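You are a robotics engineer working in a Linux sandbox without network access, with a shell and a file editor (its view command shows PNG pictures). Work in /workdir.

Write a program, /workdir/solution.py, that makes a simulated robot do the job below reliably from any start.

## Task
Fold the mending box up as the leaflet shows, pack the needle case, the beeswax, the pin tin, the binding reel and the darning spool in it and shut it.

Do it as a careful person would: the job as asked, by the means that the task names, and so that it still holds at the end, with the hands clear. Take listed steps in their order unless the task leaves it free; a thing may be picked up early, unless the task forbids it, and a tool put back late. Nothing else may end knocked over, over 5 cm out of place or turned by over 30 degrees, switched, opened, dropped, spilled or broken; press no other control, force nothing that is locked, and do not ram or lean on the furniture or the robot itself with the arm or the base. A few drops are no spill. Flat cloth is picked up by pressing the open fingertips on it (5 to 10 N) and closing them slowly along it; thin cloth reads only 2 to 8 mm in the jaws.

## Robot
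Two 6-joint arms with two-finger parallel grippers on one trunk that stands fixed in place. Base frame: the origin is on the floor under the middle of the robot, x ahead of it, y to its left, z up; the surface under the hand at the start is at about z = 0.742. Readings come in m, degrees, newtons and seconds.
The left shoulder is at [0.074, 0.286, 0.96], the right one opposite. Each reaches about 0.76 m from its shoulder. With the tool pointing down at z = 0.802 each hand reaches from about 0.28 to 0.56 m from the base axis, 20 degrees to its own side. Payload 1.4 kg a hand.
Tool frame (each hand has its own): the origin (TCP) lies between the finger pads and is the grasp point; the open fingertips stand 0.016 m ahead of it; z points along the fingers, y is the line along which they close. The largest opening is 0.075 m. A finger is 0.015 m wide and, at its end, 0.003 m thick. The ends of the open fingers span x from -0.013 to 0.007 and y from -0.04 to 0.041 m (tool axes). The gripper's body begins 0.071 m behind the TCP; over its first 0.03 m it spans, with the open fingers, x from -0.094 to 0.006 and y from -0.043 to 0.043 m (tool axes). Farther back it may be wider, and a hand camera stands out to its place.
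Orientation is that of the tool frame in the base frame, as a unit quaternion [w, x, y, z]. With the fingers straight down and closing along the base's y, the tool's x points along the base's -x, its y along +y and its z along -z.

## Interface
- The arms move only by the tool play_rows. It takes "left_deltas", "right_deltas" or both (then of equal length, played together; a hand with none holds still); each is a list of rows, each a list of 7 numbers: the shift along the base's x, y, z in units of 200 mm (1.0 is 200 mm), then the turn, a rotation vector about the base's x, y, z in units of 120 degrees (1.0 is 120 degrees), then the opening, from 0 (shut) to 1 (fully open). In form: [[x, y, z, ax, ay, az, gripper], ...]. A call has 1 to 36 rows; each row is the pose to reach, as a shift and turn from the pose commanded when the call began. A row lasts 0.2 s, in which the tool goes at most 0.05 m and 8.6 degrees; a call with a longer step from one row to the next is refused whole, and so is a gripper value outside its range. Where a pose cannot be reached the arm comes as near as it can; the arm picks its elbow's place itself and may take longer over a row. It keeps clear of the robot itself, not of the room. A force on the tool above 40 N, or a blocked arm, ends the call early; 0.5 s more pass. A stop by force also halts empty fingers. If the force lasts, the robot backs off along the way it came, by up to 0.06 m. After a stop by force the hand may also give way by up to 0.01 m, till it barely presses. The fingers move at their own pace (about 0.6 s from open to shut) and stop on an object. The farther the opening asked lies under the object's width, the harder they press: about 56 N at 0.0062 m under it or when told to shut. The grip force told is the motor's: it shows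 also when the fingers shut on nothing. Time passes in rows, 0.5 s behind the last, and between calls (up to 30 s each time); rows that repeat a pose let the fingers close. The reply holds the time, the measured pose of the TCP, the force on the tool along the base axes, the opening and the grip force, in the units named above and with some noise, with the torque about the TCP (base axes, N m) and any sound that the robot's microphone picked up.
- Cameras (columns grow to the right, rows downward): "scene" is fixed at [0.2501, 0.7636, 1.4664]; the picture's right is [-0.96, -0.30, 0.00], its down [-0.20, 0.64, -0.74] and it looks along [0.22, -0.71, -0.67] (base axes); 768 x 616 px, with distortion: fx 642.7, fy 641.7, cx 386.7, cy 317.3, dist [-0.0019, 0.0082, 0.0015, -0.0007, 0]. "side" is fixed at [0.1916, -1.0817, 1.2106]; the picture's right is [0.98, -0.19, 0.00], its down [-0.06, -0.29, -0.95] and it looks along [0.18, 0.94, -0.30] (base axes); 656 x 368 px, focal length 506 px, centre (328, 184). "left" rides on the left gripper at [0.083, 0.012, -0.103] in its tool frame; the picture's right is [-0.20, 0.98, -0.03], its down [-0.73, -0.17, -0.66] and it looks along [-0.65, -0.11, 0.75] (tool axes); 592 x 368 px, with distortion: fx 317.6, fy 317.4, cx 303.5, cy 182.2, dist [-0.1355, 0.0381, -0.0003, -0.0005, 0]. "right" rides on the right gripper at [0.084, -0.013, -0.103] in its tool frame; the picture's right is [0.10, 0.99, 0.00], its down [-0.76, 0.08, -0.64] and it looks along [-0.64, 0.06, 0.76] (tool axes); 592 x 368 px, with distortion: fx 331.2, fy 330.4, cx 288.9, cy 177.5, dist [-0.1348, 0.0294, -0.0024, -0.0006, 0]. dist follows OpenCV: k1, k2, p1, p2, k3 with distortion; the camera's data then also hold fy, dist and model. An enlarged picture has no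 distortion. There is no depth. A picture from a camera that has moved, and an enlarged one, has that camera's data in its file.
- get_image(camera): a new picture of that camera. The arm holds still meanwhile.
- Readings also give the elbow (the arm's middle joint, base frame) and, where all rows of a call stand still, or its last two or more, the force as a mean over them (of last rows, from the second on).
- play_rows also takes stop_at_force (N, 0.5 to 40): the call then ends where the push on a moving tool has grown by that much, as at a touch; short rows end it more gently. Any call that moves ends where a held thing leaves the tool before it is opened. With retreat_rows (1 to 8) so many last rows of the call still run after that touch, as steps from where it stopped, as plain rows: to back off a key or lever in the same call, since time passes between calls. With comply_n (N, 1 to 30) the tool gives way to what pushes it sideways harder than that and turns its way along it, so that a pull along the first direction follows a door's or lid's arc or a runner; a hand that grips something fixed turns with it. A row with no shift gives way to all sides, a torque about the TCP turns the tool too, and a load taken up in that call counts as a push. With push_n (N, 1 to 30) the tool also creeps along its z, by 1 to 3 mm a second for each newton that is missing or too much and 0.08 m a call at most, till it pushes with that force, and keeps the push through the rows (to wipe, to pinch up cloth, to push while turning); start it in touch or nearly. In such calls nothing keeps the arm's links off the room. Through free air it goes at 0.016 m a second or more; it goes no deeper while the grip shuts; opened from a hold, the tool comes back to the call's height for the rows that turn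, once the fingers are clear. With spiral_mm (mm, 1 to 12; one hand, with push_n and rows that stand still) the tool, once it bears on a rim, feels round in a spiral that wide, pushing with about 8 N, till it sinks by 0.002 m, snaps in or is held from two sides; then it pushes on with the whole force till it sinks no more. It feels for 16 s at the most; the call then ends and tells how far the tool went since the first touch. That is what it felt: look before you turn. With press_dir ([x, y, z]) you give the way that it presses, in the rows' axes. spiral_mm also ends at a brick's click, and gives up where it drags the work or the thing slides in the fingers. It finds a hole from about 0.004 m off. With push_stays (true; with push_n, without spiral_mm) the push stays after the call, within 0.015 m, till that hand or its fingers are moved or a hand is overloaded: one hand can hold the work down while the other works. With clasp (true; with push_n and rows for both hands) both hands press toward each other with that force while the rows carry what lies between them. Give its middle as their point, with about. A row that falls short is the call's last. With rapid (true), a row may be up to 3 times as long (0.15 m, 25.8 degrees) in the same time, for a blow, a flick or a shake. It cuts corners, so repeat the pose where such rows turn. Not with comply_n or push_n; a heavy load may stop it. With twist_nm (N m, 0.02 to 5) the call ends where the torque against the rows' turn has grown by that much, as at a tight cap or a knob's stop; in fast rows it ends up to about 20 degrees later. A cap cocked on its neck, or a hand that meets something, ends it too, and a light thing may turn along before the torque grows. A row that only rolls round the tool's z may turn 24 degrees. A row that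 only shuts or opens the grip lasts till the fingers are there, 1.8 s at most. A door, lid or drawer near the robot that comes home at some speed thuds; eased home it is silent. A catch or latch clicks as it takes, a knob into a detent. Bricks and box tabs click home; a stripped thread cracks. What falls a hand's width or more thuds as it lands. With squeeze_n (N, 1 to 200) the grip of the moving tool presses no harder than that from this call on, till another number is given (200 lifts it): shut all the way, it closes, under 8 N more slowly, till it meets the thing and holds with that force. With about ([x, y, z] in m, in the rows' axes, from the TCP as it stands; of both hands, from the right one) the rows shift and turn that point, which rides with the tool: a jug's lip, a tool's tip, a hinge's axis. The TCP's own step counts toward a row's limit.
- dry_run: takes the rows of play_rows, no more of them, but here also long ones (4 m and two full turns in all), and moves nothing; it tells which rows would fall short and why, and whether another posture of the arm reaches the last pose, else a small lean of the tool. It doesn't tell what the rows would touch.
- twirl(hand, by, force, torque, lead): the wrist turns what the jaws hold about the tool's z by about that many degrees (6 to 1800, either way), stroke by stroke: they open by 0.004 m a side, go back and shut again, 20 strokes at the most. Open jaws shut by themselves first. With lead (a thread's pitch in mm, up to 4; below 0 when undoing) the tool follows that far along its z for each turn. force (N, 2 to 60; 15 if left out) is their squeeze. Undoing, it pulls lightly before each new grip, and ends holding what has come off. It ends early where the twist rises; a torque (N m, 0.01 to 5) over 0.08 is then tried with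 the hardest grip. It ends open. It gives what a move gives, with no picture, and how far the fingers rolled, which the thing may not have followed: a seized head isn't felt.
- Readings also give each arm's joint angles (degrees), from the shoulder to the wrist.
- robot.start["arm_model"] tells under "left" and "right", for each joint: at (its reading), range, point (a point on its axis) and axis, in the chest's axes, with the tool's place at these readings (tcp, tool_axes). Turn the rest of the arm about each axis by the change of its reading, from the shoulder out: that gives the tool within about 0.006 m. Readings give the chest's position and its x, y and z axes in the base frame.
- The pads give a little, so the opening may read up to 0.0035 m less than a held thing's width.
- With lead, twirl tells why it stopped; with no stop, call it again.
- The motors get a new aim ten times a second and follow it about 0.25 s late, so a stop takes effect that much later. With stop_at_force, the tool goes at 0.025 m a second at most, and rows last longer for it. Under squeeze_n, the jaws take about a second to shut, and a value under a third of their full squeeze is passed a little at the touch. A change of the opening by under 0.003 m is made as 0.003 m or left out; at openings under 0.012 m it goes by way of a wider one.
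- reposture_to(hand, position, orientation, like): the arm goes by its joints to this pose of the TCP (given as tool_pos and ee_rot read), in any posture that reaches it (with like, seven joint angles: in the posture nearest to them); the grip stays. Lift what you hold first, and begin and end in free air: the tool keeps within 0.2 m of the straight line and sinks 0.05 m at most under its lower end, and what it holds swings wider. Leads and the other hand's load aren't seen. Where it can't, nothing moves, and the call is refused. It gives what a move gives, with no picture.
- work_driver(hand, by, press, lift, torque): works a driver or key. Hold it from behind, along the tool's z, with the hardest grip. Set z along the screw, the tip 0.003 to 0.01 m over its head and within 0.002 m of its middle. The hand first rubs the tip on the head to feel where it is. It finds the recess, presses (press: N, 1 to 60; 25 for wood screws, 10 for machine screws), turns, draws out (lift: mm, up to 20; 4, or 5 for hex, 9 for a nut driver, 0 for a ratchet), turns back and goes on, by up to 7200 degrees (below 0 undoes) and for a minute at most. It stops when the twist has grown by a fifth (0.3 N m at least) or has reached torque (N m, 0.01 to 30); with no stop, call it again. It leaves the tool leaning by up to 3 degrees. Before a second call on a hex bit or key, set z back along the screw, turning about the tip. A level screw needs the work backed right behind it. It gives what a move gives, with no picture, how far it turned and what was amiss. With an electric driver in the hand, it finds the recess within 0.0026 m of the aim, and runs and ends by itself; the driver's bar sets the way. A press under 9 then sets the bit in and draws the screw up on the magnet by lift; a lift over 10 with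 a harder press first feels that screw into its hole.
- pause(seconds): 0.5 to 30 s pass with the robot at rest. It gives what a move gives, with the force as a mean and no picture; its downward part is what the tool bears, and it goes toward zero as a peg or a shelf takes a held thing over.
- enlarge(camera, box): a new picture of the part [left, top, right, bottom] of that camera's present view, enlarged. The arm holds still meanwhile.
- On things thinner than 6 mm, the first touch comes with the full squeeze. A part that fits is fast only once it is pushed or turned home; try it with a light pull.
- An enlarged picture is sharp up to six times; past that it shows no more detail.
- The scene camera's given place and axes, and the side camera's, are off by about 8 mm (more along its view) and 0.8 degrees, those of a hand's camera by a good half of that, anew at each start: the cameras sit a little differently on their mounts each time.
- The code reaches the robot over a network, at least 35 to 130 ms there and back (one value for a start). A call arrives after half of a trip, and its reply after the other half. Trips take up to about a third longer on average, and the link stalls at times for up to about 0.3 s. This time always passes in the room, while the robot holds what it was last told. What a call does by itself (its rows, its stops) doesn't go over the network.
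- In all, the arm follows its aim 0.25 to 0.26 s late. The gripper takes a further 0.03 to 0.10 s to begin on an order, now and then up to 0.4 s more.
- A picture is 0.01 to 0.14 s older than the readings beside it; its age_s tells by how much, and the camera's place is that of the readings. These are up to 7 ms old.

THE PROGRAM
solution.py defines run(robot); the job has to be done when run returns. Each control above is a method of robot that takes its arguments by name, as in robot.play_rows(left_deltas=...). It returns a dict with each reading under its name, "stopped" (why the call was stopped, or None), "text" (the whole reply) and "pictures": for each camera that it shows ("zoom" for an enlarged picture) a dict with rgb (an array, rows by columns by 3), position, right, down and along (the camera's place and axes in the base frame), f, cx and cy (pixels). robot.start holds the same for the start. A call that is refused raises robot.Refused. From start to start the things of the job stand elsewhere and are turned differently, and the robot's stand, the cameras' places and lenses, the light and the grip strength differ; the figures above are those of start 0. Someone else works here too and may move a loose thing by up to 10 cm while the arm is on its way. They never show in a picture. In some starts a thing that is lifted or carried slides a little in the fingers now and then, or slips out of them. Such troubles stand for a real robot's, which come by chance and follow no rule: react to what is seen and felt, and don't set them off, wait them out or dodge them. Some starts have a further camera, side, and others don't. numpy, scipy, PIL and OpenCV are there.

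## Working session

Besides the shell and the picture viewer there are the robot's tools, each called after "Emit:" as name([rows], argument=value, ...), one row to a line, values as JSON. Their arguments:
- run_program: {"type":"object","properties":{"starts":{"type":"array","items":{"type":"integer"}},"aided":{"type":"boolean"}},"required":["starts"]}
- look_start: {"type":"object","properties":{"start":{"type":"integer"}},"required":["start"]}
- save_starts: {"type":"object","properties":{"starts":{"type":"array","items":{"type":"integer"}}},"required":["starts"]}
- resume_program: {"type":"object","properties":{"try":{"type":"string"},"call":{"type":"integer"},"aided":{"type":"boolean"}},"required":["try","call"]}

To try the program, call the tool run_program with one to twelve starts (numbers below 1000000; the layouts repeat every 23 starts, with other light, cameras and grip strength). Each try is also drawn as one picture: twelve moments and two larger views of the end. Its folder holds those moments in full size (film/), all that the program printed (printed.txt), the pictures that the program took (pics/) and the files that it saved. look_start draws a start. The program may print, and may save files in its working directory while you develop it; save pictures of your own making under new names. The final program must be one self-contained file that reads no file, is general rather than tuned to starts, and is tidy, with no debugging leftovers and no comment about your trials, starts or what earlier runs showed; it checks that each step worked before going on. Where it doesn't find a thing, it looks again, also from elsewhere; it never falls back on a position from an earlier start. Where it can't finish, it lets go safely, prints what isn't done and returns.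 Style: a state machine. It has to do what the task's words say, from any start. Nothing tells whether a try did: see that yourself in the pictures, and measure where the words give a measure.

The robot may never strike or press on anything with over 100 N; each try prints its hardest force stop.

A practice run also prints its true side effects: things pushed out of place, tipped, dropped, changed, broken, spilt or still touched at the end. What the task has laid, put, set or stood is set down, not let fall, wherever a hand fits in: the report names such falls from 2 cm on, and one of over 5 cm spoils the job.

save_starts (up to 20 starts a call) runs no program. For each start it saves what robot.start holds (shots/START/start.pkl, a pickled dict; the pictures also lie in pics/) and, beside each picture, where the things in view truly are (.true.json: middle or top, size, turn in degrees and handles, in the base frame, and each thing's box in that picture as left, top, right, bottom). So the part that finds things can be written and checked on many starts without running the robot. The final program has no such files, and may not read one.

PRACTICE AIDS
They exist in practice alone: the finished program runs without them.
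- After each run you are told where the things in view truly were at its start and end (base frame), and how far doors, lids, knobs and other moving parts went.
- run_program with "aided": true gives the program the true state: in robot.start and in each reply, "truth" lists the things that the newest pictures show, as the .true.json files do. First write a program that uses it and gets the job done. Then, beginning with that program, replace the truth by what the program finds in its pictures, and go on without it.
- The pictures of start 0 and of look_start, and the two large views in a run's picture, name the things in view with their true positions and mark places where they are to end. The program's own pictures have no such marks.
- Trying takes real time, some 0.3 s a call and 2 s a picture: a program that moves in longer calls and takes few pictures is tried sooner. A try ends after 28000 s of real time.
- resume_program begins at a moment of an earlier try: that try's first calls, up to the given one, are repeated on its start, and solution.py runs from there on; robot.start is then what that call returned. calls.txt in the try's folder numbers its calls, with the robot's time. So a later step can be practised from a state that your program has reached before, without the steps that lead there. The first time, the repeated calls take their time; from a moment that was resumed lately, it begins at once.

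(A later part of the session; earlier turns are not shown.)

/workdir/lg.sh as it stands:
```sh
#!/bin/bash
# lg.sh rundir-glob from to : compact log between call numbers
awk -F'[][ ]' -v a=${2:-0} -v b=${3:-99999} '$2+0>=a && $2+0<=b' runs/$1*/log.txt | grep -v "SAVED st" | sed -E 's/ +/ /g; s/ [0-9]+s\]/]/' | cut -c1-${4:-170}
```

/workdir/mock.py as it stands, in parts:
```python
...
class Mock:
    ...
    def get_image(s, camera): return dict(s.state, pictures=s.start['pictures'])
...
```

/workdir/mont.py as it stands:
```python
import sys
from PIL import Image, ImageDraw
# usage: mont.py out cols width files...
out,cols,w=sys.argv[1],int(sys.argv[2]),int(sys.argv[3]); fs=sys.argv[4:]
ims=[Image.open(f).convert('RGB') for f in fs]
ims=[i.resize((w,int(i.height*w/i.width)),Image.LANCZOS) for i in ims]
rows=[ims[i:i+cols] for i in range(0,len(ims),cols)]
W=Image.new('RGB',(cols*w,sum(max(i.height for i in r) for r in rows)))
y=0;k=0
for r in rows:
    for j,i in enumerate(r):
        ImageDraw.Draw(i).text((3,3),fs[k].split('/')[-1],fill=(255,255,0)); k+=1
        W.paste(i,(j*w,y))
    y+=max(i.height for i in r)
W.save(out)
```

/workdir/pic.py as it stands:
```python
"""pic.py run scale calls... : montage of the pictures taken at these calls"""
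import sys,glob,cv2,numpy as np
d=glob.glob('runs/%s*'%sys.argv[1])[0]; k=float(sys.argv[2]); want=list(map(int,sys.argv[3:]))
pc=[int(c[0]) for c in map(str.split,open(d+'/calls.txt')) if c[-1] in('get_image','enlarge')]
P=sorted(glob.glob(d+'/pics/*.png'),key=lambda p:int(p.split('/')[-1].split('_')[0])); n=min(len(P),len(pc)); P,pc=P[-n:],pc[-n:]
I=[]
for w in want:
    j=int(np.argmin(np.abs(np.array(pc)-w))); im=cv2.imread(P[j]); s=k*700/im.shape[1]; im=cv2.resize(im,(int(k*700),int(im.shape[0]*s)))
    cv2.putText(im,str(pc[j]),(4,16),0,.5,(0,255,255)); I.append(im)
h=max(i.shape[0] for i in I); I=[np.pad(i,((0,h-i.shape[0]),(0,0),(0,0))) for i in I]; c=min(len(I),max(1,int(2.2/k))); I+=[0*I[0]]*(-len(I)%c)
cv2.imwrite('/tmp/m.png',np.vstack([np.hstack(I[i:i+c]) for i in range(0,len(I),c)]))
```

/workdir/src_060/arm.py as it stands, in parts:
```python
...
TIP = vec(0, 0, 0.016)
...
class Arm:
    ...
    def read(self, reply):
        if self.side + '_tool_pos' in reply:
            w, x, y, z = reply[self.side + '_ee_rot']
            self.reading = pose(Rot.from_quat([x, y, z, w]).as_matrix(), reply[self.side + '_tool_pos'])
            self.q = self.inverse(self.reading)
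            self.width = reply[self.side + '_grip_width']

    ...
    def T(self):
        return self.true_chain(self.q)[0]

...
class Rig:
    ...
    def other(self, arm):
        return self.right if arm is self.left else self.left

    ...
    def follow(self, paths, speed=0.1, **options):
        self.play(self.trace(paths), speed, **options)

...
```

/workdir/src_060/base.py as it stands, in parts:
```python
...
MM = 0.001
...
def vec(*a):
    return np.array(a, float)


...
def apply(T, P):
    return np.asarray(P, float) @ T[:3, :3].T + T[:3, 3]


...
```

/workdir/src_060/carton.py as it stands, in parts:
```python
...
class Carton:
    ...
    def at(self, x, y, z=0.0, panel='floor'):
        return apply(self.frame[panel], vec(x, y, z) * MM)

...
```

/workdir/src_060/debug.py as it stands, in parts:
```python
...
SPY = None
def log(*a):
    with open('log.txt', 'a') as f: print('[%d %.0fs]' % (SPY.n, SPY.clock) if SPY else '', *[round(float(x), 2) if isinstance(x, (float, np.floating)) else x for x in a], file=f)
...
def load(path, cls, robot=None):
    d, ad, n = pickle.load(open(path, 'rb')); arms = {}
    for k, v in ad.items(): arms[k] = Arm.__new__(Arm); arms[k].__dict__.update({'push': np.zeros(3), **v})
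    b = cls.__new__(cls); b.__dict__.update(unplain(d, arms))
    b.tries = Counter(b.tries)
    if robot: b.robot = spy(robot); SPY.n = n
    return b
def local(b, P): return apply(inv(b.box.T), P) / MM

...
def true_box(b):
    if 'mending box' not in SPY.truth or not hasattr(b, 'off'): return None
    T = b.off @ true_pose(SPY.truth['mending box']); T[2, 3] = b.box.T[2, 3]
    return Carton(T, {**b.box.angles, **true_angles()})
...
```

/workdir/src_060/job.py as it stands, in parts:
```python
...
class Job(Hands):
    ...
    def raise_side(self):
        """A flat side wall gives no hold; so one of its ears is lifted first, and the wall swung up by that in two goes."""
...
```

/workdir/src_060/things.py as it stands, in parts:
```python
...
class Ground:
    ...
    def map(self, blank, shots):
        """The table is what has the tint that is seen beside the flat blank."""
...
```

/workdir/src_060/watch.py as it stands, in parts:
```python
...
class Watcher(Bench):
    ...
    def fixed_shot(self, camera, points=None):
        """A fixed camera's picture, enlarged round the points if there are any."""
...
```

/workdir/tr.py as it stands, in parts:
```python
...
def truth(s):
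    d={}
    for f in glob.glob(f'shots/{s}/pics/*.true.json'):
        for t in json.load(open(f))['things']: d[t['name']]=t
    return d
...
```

Emit:
run_program(starts=[256,257,272], aided=true)

```text
start 256: the program ran to its end; ended at 1440 s after 928 calls; force stops 0; side effects: none; picture: runs/061_start256/film.png
truly, at the start (base frame, m): mending box middle [0.521, 0.168, 0.736], turned 2.0 degrees; needle case middle [0.527, -0.095, 0.752], turned 167.0 degrees; mending box inside top [0.521, 0.17, 0.737], turned 2.0 degrees; beeswax middle [0.573, -0.188, 0.754], turned -68.0 degrees; pin tin middle [0.375, -0.163, 0.754], turned -6.0 degrees; binding reel middle [0.472, -0.232, 0.753], turned 135.0 degrees; darning spool middle [0.439, -0.115, 0.759], turned -66.0 degrees; mending box left front ear middle [0.412, 0.063, 0.736], turned to -0.0 degrees (shut 90.0, open 0.0); mending box left side middle [0.407, 0.164, 0.736], turned to 0.0 degrees (shut 90.0, open 0.0); notions board middle [0.486, -0.16, 0.739], turned 91.0 degrees; mending box left back ear middle [0.404, 0.261, 0.736], turned to 0.0 degrees (shut 90.0, open 0.0); mending box front wall middle [0.525, 0.07, 0.736], turned to -0.0 degrees (shut 90.0, open 0.0); mending box wall top middle [0.526, 0.045, 0.736], turned to -0.0 degrees (shut 90.0, open 0.0); mending box inner wall middle [0.526, 0.021, 0.736], turned to 0.0 degrees (shut 90.0, open 0.0); mending box back wall middle [0.517, 0.266, 0.736], turned to -0.0 degrees (shut 90.0, open 0.0); mending box left lid wing middle [0.41, 0.358, 0.736], turned to 0.0 degrees (shut 90.0, open 0.0)
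truly, at the end (base frame, m): mending box middle [0.419, 0.244, 0.736], turned -141.0 degrees; needle case middle [0.425, 0.245, 0.746], turned 67.0 degrees; mending box inside top [0.42, 0.243, 0.737], turned -141.0 degrees; beeswax middle [0.37, 0.237, 0.748], turned 39.0 degrees; pin tin middle [0.44, 0.291, 0.748], turned 139.0 degrees; binding reel middle [0.405, 0.192, 0.747], turned 71.0 degrees; darning spool middle [0.479, 0.247, 0.753], turned -12.0 degrees; mending box wall top middle [0.373, 0.301, 0.779], turned to 81.3 degrees (shut 90.0, open 0.0); mending box right front ear middle [0.323, 0.261, 0.757], turned to 89.5 degrees (shut 90.0, open 0.0); mending box front wall middle [0.371, 0.304, 0.757], turned to 89.4 degrees (shut 90.0, open 0.0); mending box inner wall middle [0.375, 0.298, 0.759], turned to 97.7 degrees (shut 90.0, open 0.0); mending box lid flap middle [0.378, 0.295, 0.756], turned to 84.5 degrees (shut 90.0, open 0.0); mending box left front ear middle [0.423, 0.341, 0.757], turned to 89.6 degrees (shut 90.0, open 0.0)
truly, parts that move: mending box left front ear turns from 90 (shut) to 0 (open) degrees: -0 at the start, -18.7 to 149.9 on the way, 89.6 at the end; mending box left side turns from 90 (shut) to 0 (open) degrees: 0 at the start, 0 to 144.3 on the way, 90.9 at the end; mending box left back ear turns from 90 (shut) to 0 (open) degrees: 0 at the start, -15.7 to 150 on the way, 89.4 at the end; mending box front wall turns from 90 (shut) to 0 (open) degrees: -0 at the start, -0 to 90.8 on the way, 89.4 at the end; mending box wall top turns from 90 (shut) to 0 (open) degrees: -0 at the start, -0 to 98.5 on the way, 81.3 at the end; mending box inner wall turns from 90 (shut) to 0 (open) degrees: 0 at the start, 0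 to 109.3 on the way, 97.7 at the end; mending box back wall turns from 90 (shut) to 0 (open) degrees: -0 at the start, -1.1 to 90.6 on the way, 87.2 at the end; mending box left lid wing turns from 90 (shut) to 0 (open) degrees: 0 at the start, 0 to 148.5 on the way, 87.8 at the end
The box is folded, packed and shut.

start 257: the program ran to its end; ended at 1864 s after 1073 calls; force stops 0; side effects: none; picture: runs/061_start257/film.png
truly, at the start (base frame, m): mending box middle [0.367, 0.274, 0.735], turned 1.0 degrees; needle case middle [0.273, -0.091, 0.752], turned 73.0 degrees; mending box inside top [0.367, 0.275, 0.737], turned 1.0 degrees; beeswax middle [0.277, -0.023, 0.753], turned -98.0 degrees; pin tin middle [0.341, -0.011, 0.753], turned 164.0 degrees; binding reel middle [0.41, -0.056, 0.752], turned 134.0 degrees; darning spool middle [0.352, -0.092, 0.757], turned -117.0 degrees; notions board middle [0.332, -0.057, 0.738], turned -95.0 degrees; mending box front wall middle [0.369, 0.175, 0.735], turned to -0.0 degrees (shut 90.0, open 0.0); mending box wall top middle [0.369, 0.15, 0.735], turned to -0.0 degrees (shut 90.0, open 0.0); mending box inner wall middle [0.37, 0.126, 0.735], turned to 0.0 degrees (shut 90.0, open 0.0); mending box left front ear middle [0.256, 0.171, 0.735], turned to -0.0 degrees (shut 90.0, open 0.0); mending box left side middle [0.254, 0.272, 0.735], turned to 0.0 degrees (shut 90.0, open 0.0); mending box right front ear middle [0.482, 0.175, 0.735], turned to -0.0 degrees (shut 90.0, open 0.0); mending box right side middle [0.481, 0.275, 0.735], turned to 0.0 degrees (shut 90.0, open 0.0); mending box back wall middle [0.366, 0.372, 0.735], turned to -0.0 degrees (shut 90.0, open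 0.0)
truly, at the end (base frame, m): mending box middle [0.385, 0.321, 0.735], turned -150.0 degrees; needle case middle [0.362, 0.269, 0.745], turned 120.0 degrees; mending box inside top [0.386, 0.32, 0.737], turned -150.0 degrees; beeswax middle [0.441, 0.317, 0.746], turned 31.0 degrees; pin tin middle [0.411, 0.367, 0.747], turned -120.0 degrees; binding reel middle [0.384, 0.317, 0.746], turned 134.0 degrees; darning spool middle [0.331, 0.32, 0.751], turned -89.0 degrees; mending box right front ear middle [0.293, 0.352, 0.757], turned to 89.5 degrees (shut 90.0, open 0.0); mending box wall top middle [0.348, 0.385, 0.779], turned to 84.1 degrees (shut 90.0, open 0.0); mending box front wall middle [0.347, 0.388, 0.757], turned to 89.3 degrees (shut 90.0, open 0.0); mending box inner wall middle [0.35, 0.382, 0.758], turned to 95.0 degrees (shut 90.0, open 0.0); mending box lid flap middle [0.353, 0.378, 0.754], turned to 84.1 degrees (shut 90.0, open 0.0); mending box right side middle [0.306, 0.275, 0.757], turned to 89.7 degrees (shut 90.0, open 0.0); mending box right lid wing middle [0.312, 0.273, 0.758], turned to 88.0 degrees (shut 90.0, open 0.0); mending box left front ear middle [0.404, 0.417, 0.757], turned to 89.5 degrees (shut 90.0, open 0.0); mending box lid middle [0.389, 0.315, 0.775], turned to 95.4 degrees (shut 90.0, open 0.0)
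truly, parts that move: mending box front wall turns from 90 (shut) to 0 (open) degrees: -0 at the start, -0 to 90.7 on the way, 89.3 at the end; mending box wall top turns from 90 (shut) to 0 (open) degrees: -0 at the start, -0 to 98.1 on the way, 84.1 at the end; mending box inner wall turns from 90 (shut) to 0 (open) degrees: 0 at the start, 0 to 109.4 on the way, 95 at the end; mending box left front ear turns from 90 (shut) to 0 (open) degrees: -0 at the start, -19 to 154.7 on the way, 89.5 at the end; mending box left side turns from 90 (shut) to 0 (open) degrees: 0 at the start, -0.2 to 144.5 on the way, 89.7 at the end; mending box right front ear turns from 90 (shut) to 0 (open) degrees: -0 at the start, -7.8 to 152.6 on the way, 89.5 at the end; mending box right side turns from 90 (shut) to 0 (open) degrees: 0 at the start, 0 to 144.5 on the way, 89.7 at the end; mending box back wall turns from 90 (shut) to 0 (open) degrees: -0 at the start, -1.1 to 90.6 on the way, 87.2 at the end
The box is folded, packed and shut.

start 272: the program ran to its end; ended at 1680 s after 1050 calls; force stops 0; side effects: none; picture: runs/061_start272/film.png
truly, at the start (base frame, m): mending box middle [0.388, 0.129, 0.747], turned -101.0 degrees; needle case middle [0.606, -0.18, 0.763], turned -46.0 degrees; mending box inside top [0.39, 0.128, 0.748], turned -101.0 degrees; beeswax middle [0.555, -0.248, 0.763], turned -33.0 degrees; pin tin middle [0.486, -0.229, 0.764], turned 47.0 degrees; binding reel middle [0.425, -0.123, 0.764], turned -127.0 degrees; darning spool middle [0.509, -0.139, 0.768], turned 8.0 degrees; mending box front wall middle [0.292, 0.147, 0.747], turned to -0.0 degrees (shut 90.0, open 0.0); mending box wall top middle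 [0.267, 0.152, 0.747], turned to -0.0 degrees (shut 90.0, open 0.0); mending box right front ear middle [0.268, 0.037, 0.747], turned to -0.0 degrees (shut 90.0, open 0.0); mending box inner wall middle [0.243, 0.157, 0.747], turned to 0.0 degrees (shut 90.0, open 0.0); mending box right side middle [0.367, 0.018, 0.747], turned to 0.0 degrees (shut 90.0, open 0.0); mending box left front ear middle [0.312, 0.259, 0.747], turned to -0.0 degrees (shut 90.0, open 0.0); mending box left side middle [0.41, 0.24, 0.747], turned to 0.0 degrees (shut 90.0, open 0.0); mending box back wall middle [0.485, 0.11, 0.747], turned to -0.0 degrees (shut 90.0, open 0.0); mending box right back ear middle [0.463, -0.001, 0.747], turned to 0.0 degrees (shut 90.0, open 0.0)
truly, at the end (base frame, m): mending box middle [0.38, 0.199, 0.747], turned -140.0 degrees; needle case middle [0.382, 0.197, 0.757], turned 40.0 degrees; mending box inside top [0.381, 0.197, 0.748], turned -140.0 degrees; beeswax middle [0.33, 0.191, 0.758], turned -80.0 degrees; pin tin middle [0.393, 0.246, 0.766], turned 122.0 degrees; binding reel middle [0.435, 0.204, 0.759], turned 8.0 degrees; darning spool middle [0.363, 0.141, 0.762], turned -90.0 degrees; mending box wall top middle [0.333, 0.255, 0.79], turned to 81.0 degrees (shut 90.0, open 0.0); mending box front wall middle [0.331, 0.258, 0.768], turned to 89.4 degrees (shut 90.0, open 0.0); mending box inner wall middle [0.335, 0.252, 0.77], turned to 97.9 degrees (shut 90.0, open 0.0); mending box left front ear middle [0.382, 0.296, 0.768], turned to 89.6 degrees (shut 90.0, open 0.0); mending box lid flap middle [0.338, 0.249, 0.768], turned to 85.0 degrees (shut 90.0, open 0.0); mending box right front ear middle [0.283, 0.214, 0.768], turned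 to 89.5 degrees (shut 90.0, open 0.0); mending box lid middle [0.384, 0.193, 0.787], turned to 94.6 degrees (shut 90.0, open 0.0); mending box left side middle [0.45, 0.257, 0.768], turned to 90.3 degrees (shut 90.0, open 0.0); mending box left lid wing middle [0.45, 0.251, 0.771], turned to 88.4 degrees (shut 90.0, open 0.0)
truly, parts that move: mending box front wall turns from 90 (shut) to 0 (open) degrees: -0 at the start, -0 to 91 on the way, 89.4 at the end; mending box wall top turns from 90 (shut) to 0 (open) degrees: -0 at the start, -0 to 98.4 on the way, 81 at the end; mending box right front ear turns from 90 (shut) to 0 (open) degrees: -0 at the start, -11 to 146.8 on the way, 89.5 at the end; mending box inner wall turns from 90 (shut) to 0 (open) degrees: 0 at the start, 0 to 109.3 on the way, 97.9 at the end; mending box right side turns from 90 (shut) to 0 (open) degrees: 0 at the start, 0 to 142.6 on the way, 89.5 at the end; mending box left front ear turns from 90 (shut) to 0 (open) degrees: -0 at the start, -16.3 to 155.2 on the way, 89.6 at the end; mending box left side turns from 90 (shut) to 0 (open) degrees: 0 at the start, 0 to 144.7 on the way, 90.3 at the end; mending box back wall turns from 90 (shut) to 0 (open) degrees: -0 at the start, -1.1 to 90.6 on the way, 87.2 at the end
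The box is folded, packed and shut.
```

```bash
cd /workdir && for d in runs/061_*; do echo $d; grep -h "STUCK\|REPLY\|astray\|item " $d/log.txt | cut -c1-170; done; ./lg.sh 061_start257 0 215 190
```

```text
runs/061_start256
[227 370s]   REPLY ['stopped in row 2 (left hand): the held thing left the tool; the commanded pose is now the measured one']
[492 801s]   REPLY ['stopped in row 2 (right hand): the held thing left the tool; the commanded pose is now the measured one']
[502 810s]   REPLY ['heard: click, click']
[512 831s]    astray left [12.13  2.49] [-0.34  1.42 -1.54]
[567 917s]   REPLY ['stopped in row 2 (left hand): the held thing left the tool; the commanded pose is now the measured one']
runs/061_start257
[98 200s] STUCK raise the side walls the crease rearR has not bent
[119 239s] STUCK raise the side walls the crease rearR has not bent
[143 281s] STUCK raise the side walls the crease rearR has not bent
[164 320s] STUCK raise the side walls the crease rearR has not bent
[248 458s]   REPLY ['stopped in row 2 (left hand): the held thing left the tool; the commanded pose is now the measured one']
[649 1135s]   REPLY ['heard: click, click']
[838 1473s]   item needle case 2/1.1 t0 [ 0.43 -6.56 -1.75]
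[864 1523s]   item needle case 2/1.1 t0 [ 0.39 -6.21 -1.63]
[888 1572s]   item needle case 2/1.1 t0 [ 0.23 -5.72 -1.21]
[912 1621s]   item needle case 2/1.1 t0 [ 0.3  -5.82 -1.33]
[956 1694s]   item beeswax None [0. 0. 0.]
[956 1694s]   item pin tin None [0. 0. 0.]
[959 1698s]   item beeswax None [0. 0. 0.]
runs/061_start272
[247 379s]   REPLY ['stopped in row 2 (right hand): the held thing left the tool; the commanded pose is now the measured one']
[591 950s]   REPLY ['stopped in row 1 (left hand): the held thing left the tool; the commanded pose is now the measured one']
[592 952s]   REPLY ['stopped in row 2 (left hand): the held thing left the tool; the commanded pose is now the measured one']
[603 963s]   REPLY ['heard: click, click']
[612 982s]    astray right [9.25 1.54] [ 2.32 -0.01  0.29]
[817 1343s]    astray right [8.71 0.57] [ 2.56 -1.62  1.61]
[879 1440s]   REPLY ['stopped in row 6 (right hand): the held thing left the tool; the commanded pose is now the measured one']
[879 1440s] STUCK pack the items the move was cut short: stopped in row 6 (right hand): the held thing left the tool; the commanded pose is now the measured one
[880 1440s]   REPLY ['stopped in row 1 (right hand): the held thing left the tool; the commanded pose is now the measured one']
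[885 1446s]   item pin tin 2/1.0 t1 [ 0.13 -0.56  0.95]
[887 1453s]   item pin tin None [0. 0. 0.]
[889 1453s]   item pin tin 1/0.7 t1 [-0.63  0.38  1.07]
[939 1532s]   item pin tin 1/0.8 t1 [-0.48  1.1  -1.3 ]
[939 1532s]   item binding reel None [0. 0. 0.]
[939 1532s]   item darning spool None [0. 0. 0.]
[3] blank scene 467 1.0
[5] register scene 467 1.0
[7] register side 437 0.94
[32] cal left 11 [0.38 0.43 0.91 0.64 0.58 0.45 0.21 0.46 0.5 0.3 0.62] [-0.35 0.92 -0.53 2.13 -0.54 0.45 0.22 -0.95] [-4.69 -2.38 -2.37] [-0.31 0.11 0.05] [ 0.2 -0.3 -6.88]
[63] cal right 11 [1.09 0.54 0.85 0.45 0.51 0.53 0.75 0.49 1.58 1.2 0.96] [ 0.02 2.15 0.15 2.01 0.24 -1.2 -0.11 -1.82] [-3.2 -3.12 -1.63] [-0.68 -0.08 -0.13] [1.95 0.55 7.61]
[76] items 5
[76] SAVED raise_side
[79] == ear_lift left ear=rearR flip=-1 follow=0.35 1.0
[83] glance 799 0.96 ERR 1.1mm 0.0 
[91] . lift err [ -2.92 -8.53 -11.5 ] F 3.5 w 30.0 rearR=0/68
[98] survey (0.364 0.269 -0) rearR=0 904 0.97 ERR 1.3mm 0.2 
[98] STUCK raise the side walls the crease rearR has not bent
[98] SAVED clear_hands
[100] survey (0.364 0.269 -0) rearR=0 903 0.97 ERR 1.2mm 0.2 
[103] == ear_lift left ear=rearR flip=-1 follow=0.35 0.87
[107] glance 812 0.96 ERR 1.2mm 0.2 
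[112] . lift err [ -4.17 -9.8 -12.66] F 3.5 w 30.0 rearR=0/68
[119] survey (0.365 0.267 -2) rearR=0 918 0.98 ERR 0.4mm 0.3 
[119] STUCK raise the side walls the crease rearR has not bent
[121] survey (0.366 0.267 -2) rearR=0 919 0.98 ERR 0.5mm 0.3 
[124] == ear_lift left ear=rearR flip=-1 follow=0.35 0.8
[128] glance 830 0.98 ERR 0.5mm 0.3 
[136] . lift err [ -4.67 -9.45 -12.17] F 3.5 w 30.0 rearR=0/68
[143] survey (0.367 0.264 -3) rearR=0 909 0.97 ERR 1.1mm 0.1 
[143] STUCK raise the side walls the crease rearR has not bent
[145] survey (0.367 0.264 -3) rearR=0 909 0.97 ERR 1.0mm 0.1 
[148] == ear_lift left ear=rearR flip=-1 follow=0.35 0.79
[152] glance 828 0.97 ERR 1.4mm 0.1 
[157] . lift err [ -4.29 -7.73 -10.4 ] F 3.5 w 30.0 rearR=1/68
[164] survey (0.368 0.262 -4) rearR=1 918 0.98 ERR 0.8mm 0.1 
[164] STUCK raise the side walls the crease rearR has not bent
[166] survey (0.368 0.262 -4) rearR=1 917 0.98 ERR 0.7mm 0.1 
[169] == ear_lift left ear=rearR flip=-1 follow=0.35 0.85
[173] glance 847 0.98 ERR 0.9mm 0.1 
[181] . lift err [ 4.05 4.58 -4.66] F 3.5 w 30.2 rearR=54/68
[188] survey (0.369 0.260 -5) rearR=23 908 0.98 ERR 1.1mm 0.1 
[188] place [ 0.38 0.24 -20.14] 0.66 2.73 0.03
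[188] == towing left ear=rearR tilt=0 flip=1 1.0
[192] glance 1051 0.98 ERR 0.9mm 0.1 
[206] survey (0.380 0.241 -20) 903 0.97 ERR 0.8mm 0.4 
[209] == ear_lift left ear=rearL flip=-1 follow=0.35 1.0
[213] glance 820 0.97 ERR 0.3mm 0.4 
```

```bash
cd /workdir && python3 - <<'EOF'
import glob,re
for f in sorted(glob.glob('runs/05[679]_*/log.txt')+glob.glob('runs/061_*/log.txt')):
    L=open(f).read().splitlines(); last=None; out=[]
    for i,l in enumerate(L):
        m=re.search(r'survey \(([\d.]+) ([\d.]+) (-?\d+)\)',l)
        if m: last=list(map(float,m.groups()))
        if '== ear_lift' in l:
            t=next((x for x in L[i:i+5] if '. lift' in x),''); s=next((x for x in L[i:i+9] if 'survey' in x),'')
            m=re.search(r'survey \(([\d.]+) ([\d.]+) (-?\d+)\)',s); now=list(map(float,m.groups())) if m else None
            w=l.split(); 
            out.append('%s %s %s m%s %s->%s%s'%(w[4][0],w[5][4:],w[6][5:],w[-1],re.sub(r'.*=(-?\d+)/68.*',r'\1',t)[:4],s.split('=')[1].split()[0] if '=' in s else '', ' d%+d'%(now[2]-last[2]) if last and now else ''))
    print(f[5:17],' | '.join(out))
EOF
```

```text
056_start216 l rearR -1 m0.85 2->2 | l rearR -1 m0.69 64-> | l rearL -1 m0.82 65->29 d+0
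056_start217 l rearL 1 m1.0 65->30 | l rearR -1 m0.71 60->27 d+0
056_start218 l rearL -1 m0.74 65->30 | l rearR -1 m1.0 20->20 d+0
056_start219 l rearL -1 m0.73 13->13 | l rearL -1 m0.73 72->33 d+0 | l rearR -1 m1.0 58->25 d+0
056_start220 l rearL -1 m0.57 66->30 | l rearR -1 m0.73 67->32 d+0
056_start221 l rearL -1 m1.0 63->28 | l rearR -1 m1.0 58->26 d+0
056_start222 l earL -1 m1.0 70->32 | r earR 1 m1.0 65->29 d+0
056_start223 
056_start224 l rearL 1 m1.0 16->16 | l rearL 1 m1.0 67->31 d+2 | r earR 1 m0.78 63->28 d+1
056_start225 l rearL -1 m1.0 64->29 | l rearR -1 m0.75 63->29 d+0
056_start226 l earL 1 m1.0 -0->0 | l earL 1 m1.0 20->20 d+0 | r earR 1 m0.86 64->29 d+0
056_start227 l rearL 1 m1.0 67->31 | r earR 1 m0.9 60->27 d+1
057_start228 l rearL 1 m0.86 61->27 | l rearR -1 m0.53 63->29 d+0
057_start229 l rearL 1 m0.86 22->22 | l rearR -1 m0.83 60->29 d+0
057_start232 l earL 1 m1.0 68->31 | r earR -1 m0.53 63->28 d+0
057_start233 l rearL -1 m0.86 17->17 | l rearL -1 m0.86 73->34 d+0 | l rearR -1 m0.76 66->30 d-1
057_start234 l rearR -1 m0.94 58->25 | l rearL -1 m0.93 66->30 d+0
057_start235 l rearL -1 m0.67 62->28 | l rearR -1 m0.64 64->29 d+0
057_start236 l rearL 1 m1.0 23->23 | l rearR -1 m0.84 0->0 d+0 | l rearR -1 m0.83 0->0 d+0 | l rearR -1 m0.83 0->0 d+0 | l rearR -1 m0.83 0->0 d+0 | l rearR -1 m0.83 0->0 d+0 | l rearR -1 m0.83 0->0 d+0 | l rearR -1 m0.83 0->0 d+0 | l rearR -1 m0.83 0->0 d+0 | l rearR -1 m0.83 0->0 d+0 | l rearR -1 m0.83 0->0 d+0 | l rearR -1 m0.83 0->0 d+0 | l rearR -1 m0.83 0->0 d+0 | l rearR -1 m0.83 0->0 d+0
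057_start237 l rearL 1 m0.94 66->30 | l rearR -1 m0.83 62->28 d+0
057_start239 l rearR -1 m0.93 0->0 | l rearR -1 m0.85 0->-0 d-1 | l rearR -1 m0.61 0->0 d-1 | l rearR -1 m0.64 0->0 d+0 | l rearR -1 m0.6 0->0 d-1 | l rearR -1 m0.45 0->0 d-1 | l rearR -1 m0.36 0->-0 d-1 | l rearR -1 m0.91 0->0 d+0 | l rearR -1 m0.91 0->0 d-1 | l rearR -1 m0.89 18->18 d+0 | l rearR -1 m0.85 74->35 d+0 | l rearL -1 m0.86 63->28 d+0
057_start246 l rearR -1 m0.86 -0->0 | l rearR -1 m0.86 51->22 d-1 | l rearL -1 m0.66 63->29 d+0
057_start247 l rearL 1 m1.0 10->9 | l rearL 1 m1.0 68->32 d+1 | r earR 1 m1.0 62->27 d+1
057_start250 l rearL 1 m1.0 62->28 | r earR 1 m0.9 66->30 d+0
059_start231 l rearL -1 m1.0 57->25 | l rearR -1 m1.0 61->27 d+0
059_start232 l earL 1 m1.0 67->30 | l earR 1 m0.6 69->32 d+0
059_start236 l rearL -1 m0.7 66->30 | l rearR -1 m0.33 66->31 d+0
059_start238 l rearL -1 m1.0 60->27 | r earR 1 m0.79 1->1 d+0 | r earR 1 m0.77 65->30 d+1
059_start240 l rearL 1 m1.0 65->30 | l rearR -1 m0.63 60->27 d+0
059_start241 l rearL -1 m0.75 20->19 | l rearR -1 m0.75 55->24 d-1
059_start242 l rearL -1 m0.86 15->15 | l rearL -1 m0.86 71->33 d+0 | l rearR -1 m1.0 58->25 d-1
059_start243 l rearL -1 m0.78 65->29 d+0 | l rearR -1 m0.86 57->25 d-1
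059_start244 l rearL -1 m1.0 62->28 | l rearR -1 m0.99 58->25 d+0
059_start246 l rearL -1 m0.56 64->28 d+0 | l rearR -1 m0.47 60->27 d+0
059_start251 l rearL 1 m0.86 68->31 | l rearR -1 m0.35 66->30 d+0
059_start252 l rearL -1 m0.86 11->11 | l rearL -1 m0.86 68->31 d+1 | l rearR -1 m0.28 60->27 d+0
061_start256 l rearL -1 m0.86 19->19 | l rearR -1 m0.72 63->29 d+0
061_start257 l rearR -1 m1.0 0->0 | l rearR -1 m0.87 0->0 d-2 | l rearR -1 m0.8 0->0 d-1 | l rearR -1 m0.79 1->1 d-1 | l rearR -1 m0.85 54->23 d-1 | l rearL -1 m1.0 65->29 d+0
061_start272 l earL 1 m1.0 67->31 | r earR 1 m0.86 68->31 d+1
```

```bash
cd /workdir && python3 pic.py 061_start257 0.7 81 83 91 171 173 181
```

```text
(no output)
```

View /tmp/m.png

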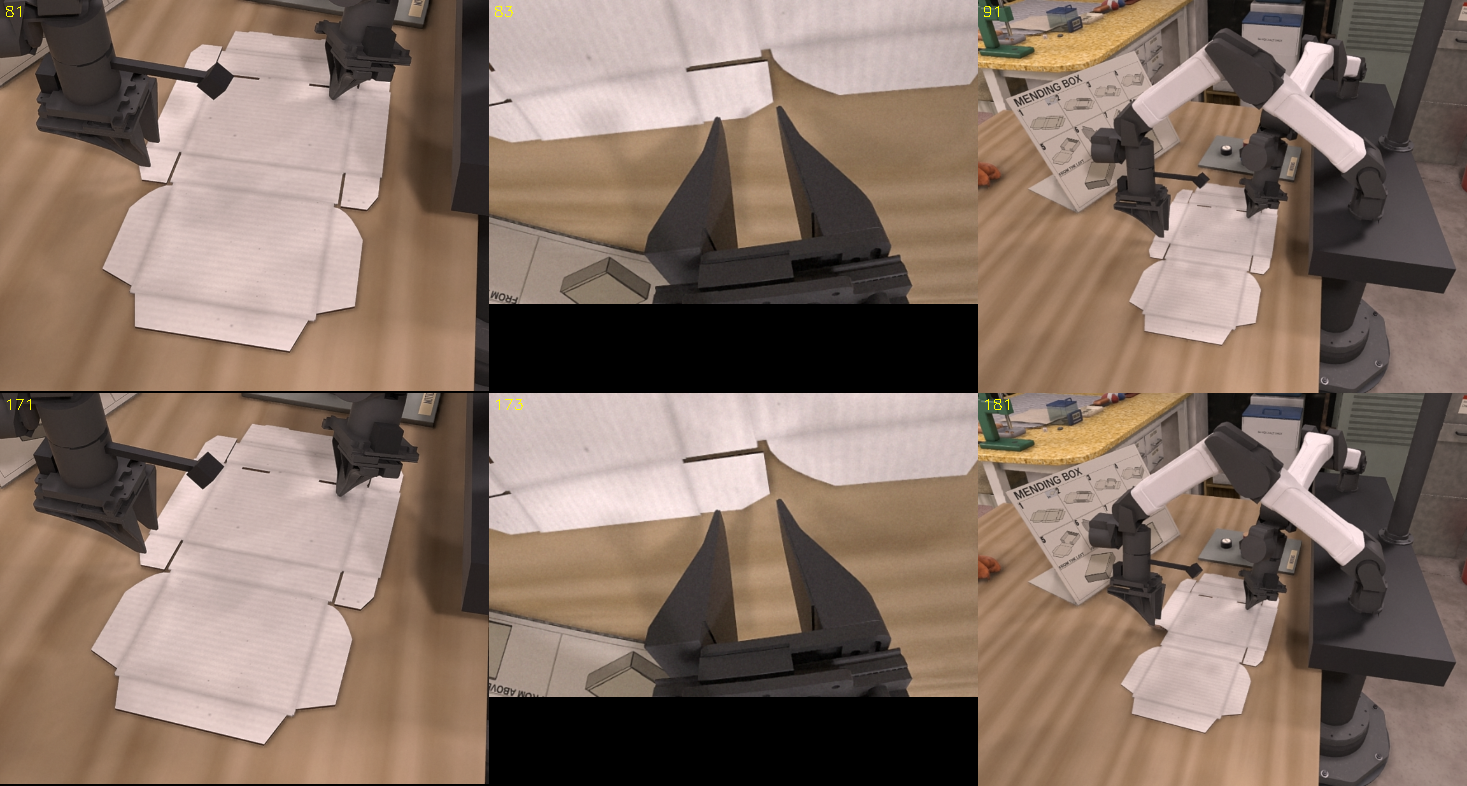

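```bash
cd /workdir && cat src/r.py src/k.py; cat > src/e.py <<'EOF'

def run(robot):
    b = load('/workdir/runs/061_start257/ck_raise_side.pkl', Job, robot)
    def go(arm, way, *phases, speed=0.06, **options):
        if phases[0] not in ('meet', 'lift'): return Job.go(b, arm, way, *phases, speed=speed, **options)
        for i, s in enumerate([s for s in way if s.phase in phases]):
            b.follow({arm: [(s.T, s.gap, s.push)]}, speed, **options)
            b.fixed_shot('scene', b.box.at(113, 124)[None] + np.eye(3) * 0.01)
            b.robot.get_image(camera=arm.side)
            t = true_box(b); o = b.other(arm)
            pad = min((local(b, apply(arm.T, TIP + vec(0, m * arm.width / 2, 0))) for m in (1, -1)), key=lambda p: -p[1])
            log(s.phase, 'pad', pad, 'err', (arm.tip - apply(arm.aim, TIP)) @ b.box.T[:3, :3] / MM, 'end', t and local(b, t.at(113, 124, 0, 'rearR')), t and (t['rearR'], t['sideR'], SPY.truth['mending box'].get('tilt')), 'pin', local(b, o.tip))
    b.go = go
    try: b.raise_side()
    except Stuck as e: log(e)
EOF
./build.sh e
```

```text
def run(robot):
    load(CK, Job, robot).run()
CK='/workdir/runs/044_start95/ck_lock_front.pkl'
```

Emit:
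resume_program(try="061_start257", call=76, aided=true)

```text
start 257: the program ran to its end; ended at 204 s after 44 calls; force stops 0; side effects: none; picture: runs/062_start257/film.png
truly, at the start (base frame, m): mending box middle [0.367, 0.274, 0.735], turned 1.0 degrees; needle case middle [0.273, -0.091, 0.752], turned 73.0 degrees; mending box inside top [0.367, 0.275, 0.737], turned 1.0 degrees; beeswax middle [0.277, -0.023, 0.753], turned -98.0 degrees; pin tin middle [0.341, -0.011, 0.753], turned 164.0 degrees; binding reel middle [0.41, -0.056, 0.752], turned 134.0 degrees; darning spool middle [0.352, -0.092, 0.757], turned -117.0 degrees; notions board middle [0.332, -0.057, 0.738], turned -95.0 degrees; mending box front wall middle [0.369, 0.175, 0.735], turned to -0.0 degrees (shut 90.0, open 0.0); mending box wall top middle [0.369, 0.15, 0.735], turned to -0.0 degrees (shut 90.0, open 0.0); mending box inner wall middle [0.37, 0.126, 0.735], turned to 0.0 degrees (shut 90.0, open 0.0); mending box left front ear middle [0.256, 0.171, 0.735], turned to -0.0 degrees (shut 90.0, open 0.0); mending box left side middle [0.254, 0.272, 0.735], turned to 0.0 degrees (shut 90.0, open 0.0); mending box right front ear middle [0.482, 0.175, 0.735], turned to -0.0 degrees (shut 90.0, open 0.0); mending box right side middle [0.481, 0.275, 0.735], turned to 0.0 degrees (shut 90.0, open 0.0); mending box back wall middle [0.366, 0.372, 0.735], turned to -0.0 degrees (shut 90.0, open 0.0)
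truly, at the end (base frame, m): mending box middle [0.369, 0.271, 0.735], turned -1.0 degrees; needle case middle [0.273, -0.091, 0.752], turned 73.0 degrees; mending box inside top [0.369, 0.273, 0.737], turned -1.0 degrees; beeswax middle [0.277, -0.023, 0.753], turned -98.0 degrees; pin tin middle [0.341, -0.011, 0.753], turned 164.0 degrees; binding reel middle [0.41, -0.056, 0.752], turned 134.0 degrees; darning spool middle [0.352, -0.092, 0.757], turned -117.0 degrees; mending box left lid wing middle [0.268, 0.466, 0.735], turned to 0.0 degrees (shut 90.0, open 0.0); mending box left back ear middle [0.257, 0.37, 0.735], turned to 0.0 degrees (shut 90.0, open 0.0); mending box left side middle [0.256, 0.272, 0.735], turned to 0.0 degrees (shut 90.0, open 0.0); mending box lid middle [0.371, 0.462, 0.735], turned to 0.0 degrees (shut 90.0, open 0.0); mending box lid flap middle [0.372, 0.551, 0.735], turned to -0.0 degrees (shut 90.0, open 0.0); mending box back wall middle [0.37, 0.369, 0.735], turned to -0.0 degrees (shut 90.0, open 0.0)
truly, parts that move: mending box front wall turns from 90 (shut) to 0 (open) degrees: -0 at the start, -0 to -0 on the way, 0 at the end; mending box wall top turns from 90 (shut) to 0 (open) degrees: -0 at the start, -0 to -0 on the way, -0 at the end; mending box inner wall turns from 90 (shut) to 0 (open) degrees: 0 at the start, 0 to 0 on the way, -0 at the end; mending box left front ear turns from 90 (shut) to 0 (open) degrees: -0 at the start, -0 to -0 on the way, 0 at the end; mending box left side turns from 90 (shut) to 0 (open) degrees: 0 at the start, 0 to 0 on the way, 0 at the end; mending box right front ear turns from 90 (shut) to 0 (open) degrees: -0 at the start, -0 to -0 on the way, 0 at the end; mending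 box right side turns from 90 (shut) to 0 (open) degrees: 0 at the start, 0 to 0 on the way, 0 at the end; mending box back wall turns from 90 (shut) to 0 (open) degrees: -0 at the start, -0 to -0 on the way, -0 at the end
```

```bash
cd /workdir && cat runs/062_start257/log.txt | cut -c1-200; ls runs/062_start257/pics/*.png | wc -l; python3 mont.py /tmp/m.png 4 380 $(ls runs/062_start257/pics/*.png | sort -t/ -k4 -n | tail -18 | head -12)
```

```text
[79 170s] == ear_lift left ear=rearR flip=-1 follow=0.35 1.0
[83 173s]   glance 801 0.96 ERR 0.7mm 0.0 
[91 179s] meet pad [113.41 129.08   0.54] err [0.32 0.09 1.67] end [113.11 123.32   0.  ] (-0.0, -0.0, 0) pin [-67.93 -49.13  -3.95]
[94 180s] meet pad [113.48 127.38  -0.45] err [0.51 3.44 0.64] end [113.11 123.32   0.  ] (-0.0, -0.0, 0) pin [-67.84 -49.13  -3.95]
[97 182s] meet pad [113.87 123.12   0.04] err [0.96 0.05 1.29] end [113.11 123.32   0.  ] (-0.0, -0.0, 0) pin [-67.84 -49.13  -3.95]
[100 183s] lift pad [115.09 119.06   3.58] err [ 2.03 -3.44 -3.71] end [116.24 120.26   2.22] (2.5, 0.0, 0) pin [-67.72 -49.55  -3.93]
[103 184s] lift pad [115.61 112.61  11.77] err [ 2.51 -7.16 -5.4 ] end [119.33 117.26   0.  ] (0.0, 0.0, 0) pin [-67.4  -49.76  -3.71]
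[106 185s] lift pad [109.1   99.09  17.73] err [ -3.96 -15.09  -9.8 ] end [119.33 117.26   0.  ] (0.0, 0.0, 0) pin [-67.39 -49.81  -3.79]
[109 186s] lift pad [108.67  92.47  27.45] err [ -4.38 -12.38 -10.34] end [119.33 117.26   0.  ] (0.0, 0.0, 0) pin [-67.39 -49.81  -3.79]
[112 188s] lift pad [112.15  84.35  36.63] err [-0.79 -8.66 -8.63] end [119.33 117.26   0.  ] (0.0, 0.0, 0) pin [-67.39 -49.81  -3.79]
[113 188s]     . lift err [-0.79 -8.66 -8.63] F 3.5 w 30.0 rearR=0/68
[120 204s]   survey (0.364 0.269 -1) rearR=0 905 0.97 ERR 0.6mm 0.5 
[120 204s] the crease rearR has not bent
23
```

View /tmp/m.png

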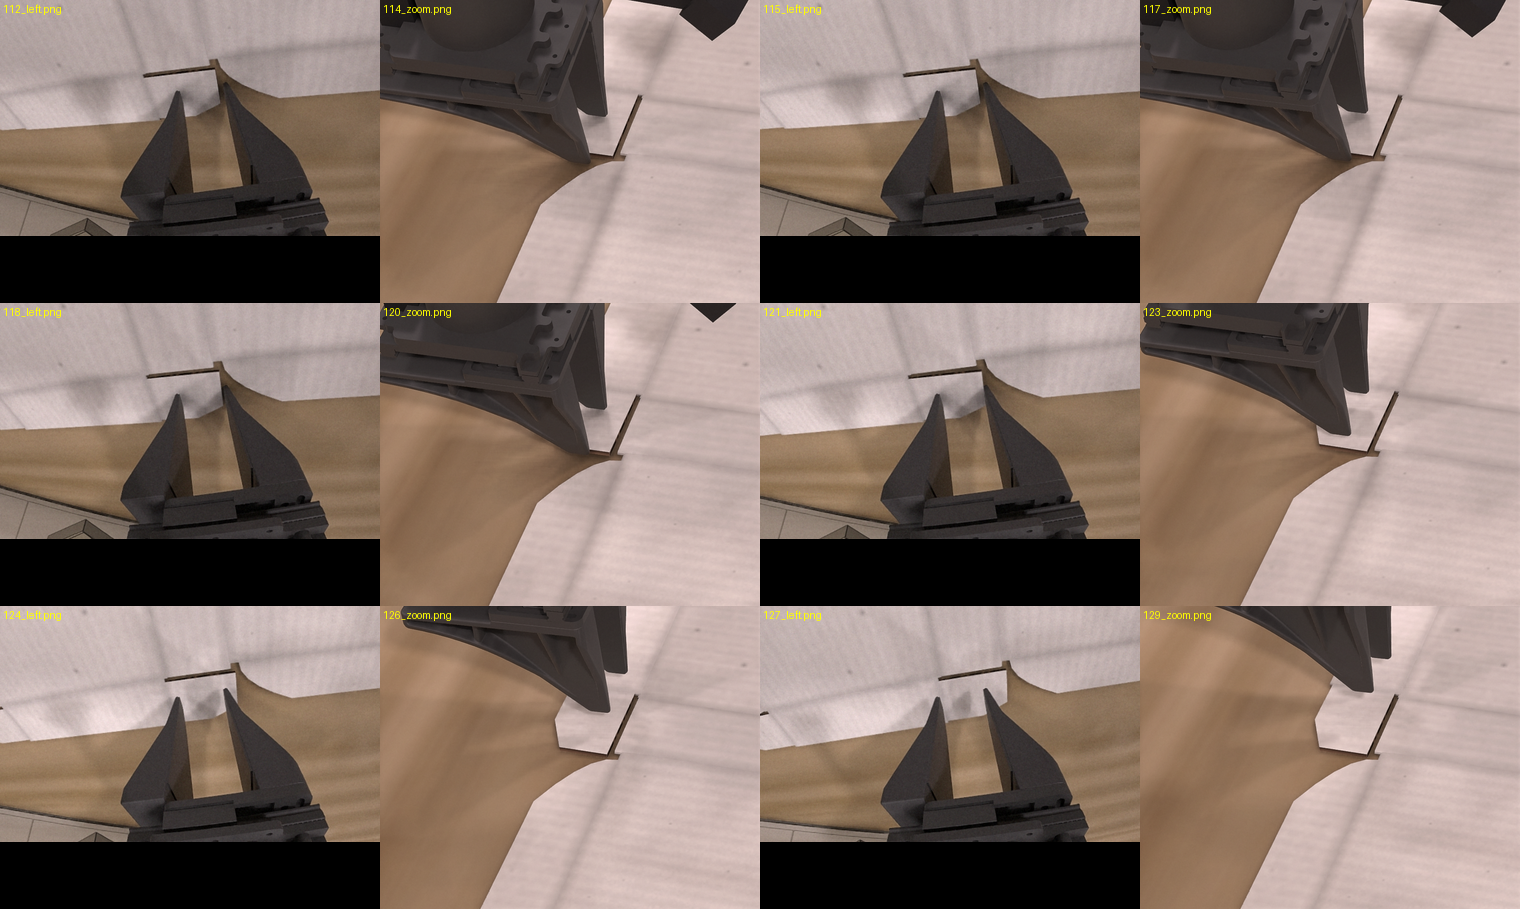

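```bash
cd /workdir && ./lg.sh 061_start256 455 515 170; ./lg.sh 061_start272 583 604 170; grep -h -B1 -A2 "held thing" runs/059_start24[14]/log.txt | cut -c1-150
```

```text
[457] glance 583 0.89 ERR 0.8mm 0.3 
[463] . raise err [ 0.73 -3.73 2.09] F 3.2 w 12.8 front=30/25 top=1/9
[465] . raise err [ 1.12 10.4 8.22] F 3.4 w 26.3 front=58/47 inner=4/5
[468] . raise err [ 0.37 -0.11 1.22] F 2.5 w 44.8 front=72/68 inner=4/5
[470] . raise err [0. 0.06 0.77] F 2.5 w 44.8 front=91/90 inner=6/5 top=8/9
[472] . roll err [-0.46 0.31 1.17] F 5.0 w 44.8 earL=93/87 front=91/91 inner=12/13 top=19/15
[474] . roll err [-0.83 -0.46 0.24] F 5.1 w 45.0 earL=93/87 front=91/91 inner=12/13 top=33/30
[476] . roll err [-1.09 -0.24 -0.25] F 5.2 w 45.2 earL=93/87 front=91/91 inner=12/13 top=49/45
[478] . roll err [-1.05 -3.37 -2.1 ] F 5.2 w 45.2 earL=95/87 front=91/91 inner=12/13 top=65/60
[480] . roll err [ 0.39 -4.45 -0.53] F 4.9 w 45.2 earL=96/87 earR=96/91 front=91/91 inner=12/13 top=77/75
[482] . roll err [-0.8 -4.21 -0.29] F 4.7 w 42.5 earL=95/87 front=91/91 inner=12/13 top=94/90
[484] . roll err [-0.57 -2.72 2.95] F 5.1 w 39.6 earL=93/87 front=90/90 inner=14/25 top=98/92
[487] . roll err [ 0.69 -1.63 0.78] F 6.4 w 36.7 earL=92/87 front=91/90 inner=28/38 top=98/92
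[489] . roll err [-0.76 1.42 2.09] F 5.6 w 31.1 earL=92/87 front=91/90 inner=36/50 top=98/92
[491] . roll err [-0.37 1.55 1.74] F 5.0 w 25.9 earL=92/87 front=91/90 inner=48/62 top=98/92
[492] REPLY ['stopped in row 2 (right hand): the held thing left the tool; the commanded pose is now the measured one']
[497] . roll err [-9.66 3.51 3.69] F 6.5 w 21.1 front=90/90 inner=58/74 top=98/92
[499] . press err [0.11 5.06 3.92] F 0.0 w 18.4 front=89/90 inner=68/90 top=92/90
[502] REPLY ['heard: click, click']
[504] . lock err [ 0.87 -4.35 1.83] F 13.6 w 15.7 ('pin', [-7.0, 4.0, -10.0]) front=90/90 inner=100/90 top=80/90
[512] astray left [12.13 2.49] [-0.34 1.42 -1.54]
[584] . roll err [ 1.67 -2.29 -1.06] F 7.4 w 40.6 earR=93/87 front=91/90 inner=22/25 sideR=91/85 top=98/92
[586] . roll err [ 1.97 2.35 -0.01] F 6.2 w 36.8 earR=93/87 front=91/90 inner=28/38 sideR=91/85 top=98/92
[588] . roll err [2.29 2.1 0.09] F 5.3 w 32.8 earR=92/87 front=91/90 inner=39/50 sideR=91/85 top=98/92
[590] . roll err [ 2.25 3.41 -0.47] F 4.3 w 25.2 earR=92/87 front=91/90 inner=52/62 sideR=91/85 top=98/92
[591] REPLY ['stopped in row 1 (left hand): the held thing left the tool; the commanded pose is now the measured one']
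[592] REPLY ['stopped in row 2 (left hand): the held thing left the tool; the commanded pose is now the measured one']
[594] . roll err [ 3.01 4.71 -1.37] F 3.0 w 20.3 front=88/90 inner=72/74 top=90/92
[596] . press err [ 3.15 1.62 -0.85] F 0.0 w 8.4 front=90/90 inner=109/90 top=71/90
[601] . lock err [ 3.48 -9.69 -0.23] F 13.6 w 16.2 ('pin', [6.0, 13.0, -16.0]) front=90/90 inner=102/90 top=78/90
[603] REPLY ['heard: click, click']
[604] . lock err [ 3.71 -9.76 -6.1 ] F 16.4 w 16.2 ('pin', [6.0, 12.0, -16.0]) front=90/90 inner=100/90 top=80/90
[560 915s]     . roll err [-2.37  3.27 -1.26] F 6.6 w 32.4 front=91/90 inner=40/50 top=98/92
[561 916s]   REPLY ['stopped in row 1 (right hand): the held thing left the tool; the commanded pose is now the measured one']
[562 917s]   REPLY ['stopped in row 2 (right hand): the held thing left the tool; the commanded pose is now the measured one']
[564 918s]     . roll err [-1.29  2.54 -3.56] F 5.3 w 26.6 front=90/90 inner=54/62 top=98/92
[566 920s]     . roll err [-0.86  2.58 -1.72] F 3.3 w 22.6 front=89/90 inner=61/74 top=96/92
--
[248 402s]   glance 934 0.95 ERR 1.7mm 0.6 
[253 409s]   REPLY ['stopped in row 2 (left hand): the held thing left the tool; the commanded pose is now the measured one']
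[255 411s]     . grip err [ 9.04 -4.4   4.15] F 0.0 w 2.2 rearL=36/28 sideL=70/37
[257 415s]     . bend err [12.08 -6.78 11.22] F 0.0 w 3.4 rearL=-12/-12 sideL=143/152
--
[586 934s]     . roll err [ 0.03  2.61 -1.99] F 3.6 w 25.2 front=90/90 inner=53/62 sideL=91/86 top=98/92
[587 936s]   REPLY ['stopped in row 1 (right hand): the held thing left the tool; the commanded pose is now the measured one']
[589 937s]     . roll err [2.43 3.56 1.02] F 2.0 w 20.2 front=89/90 inner=72/74 top=89/92
[591 938s]     . press err [2.26 1.43 2.21] F 0.0 w 8.6 front=90/90 inner=111/90 top=69/90
```

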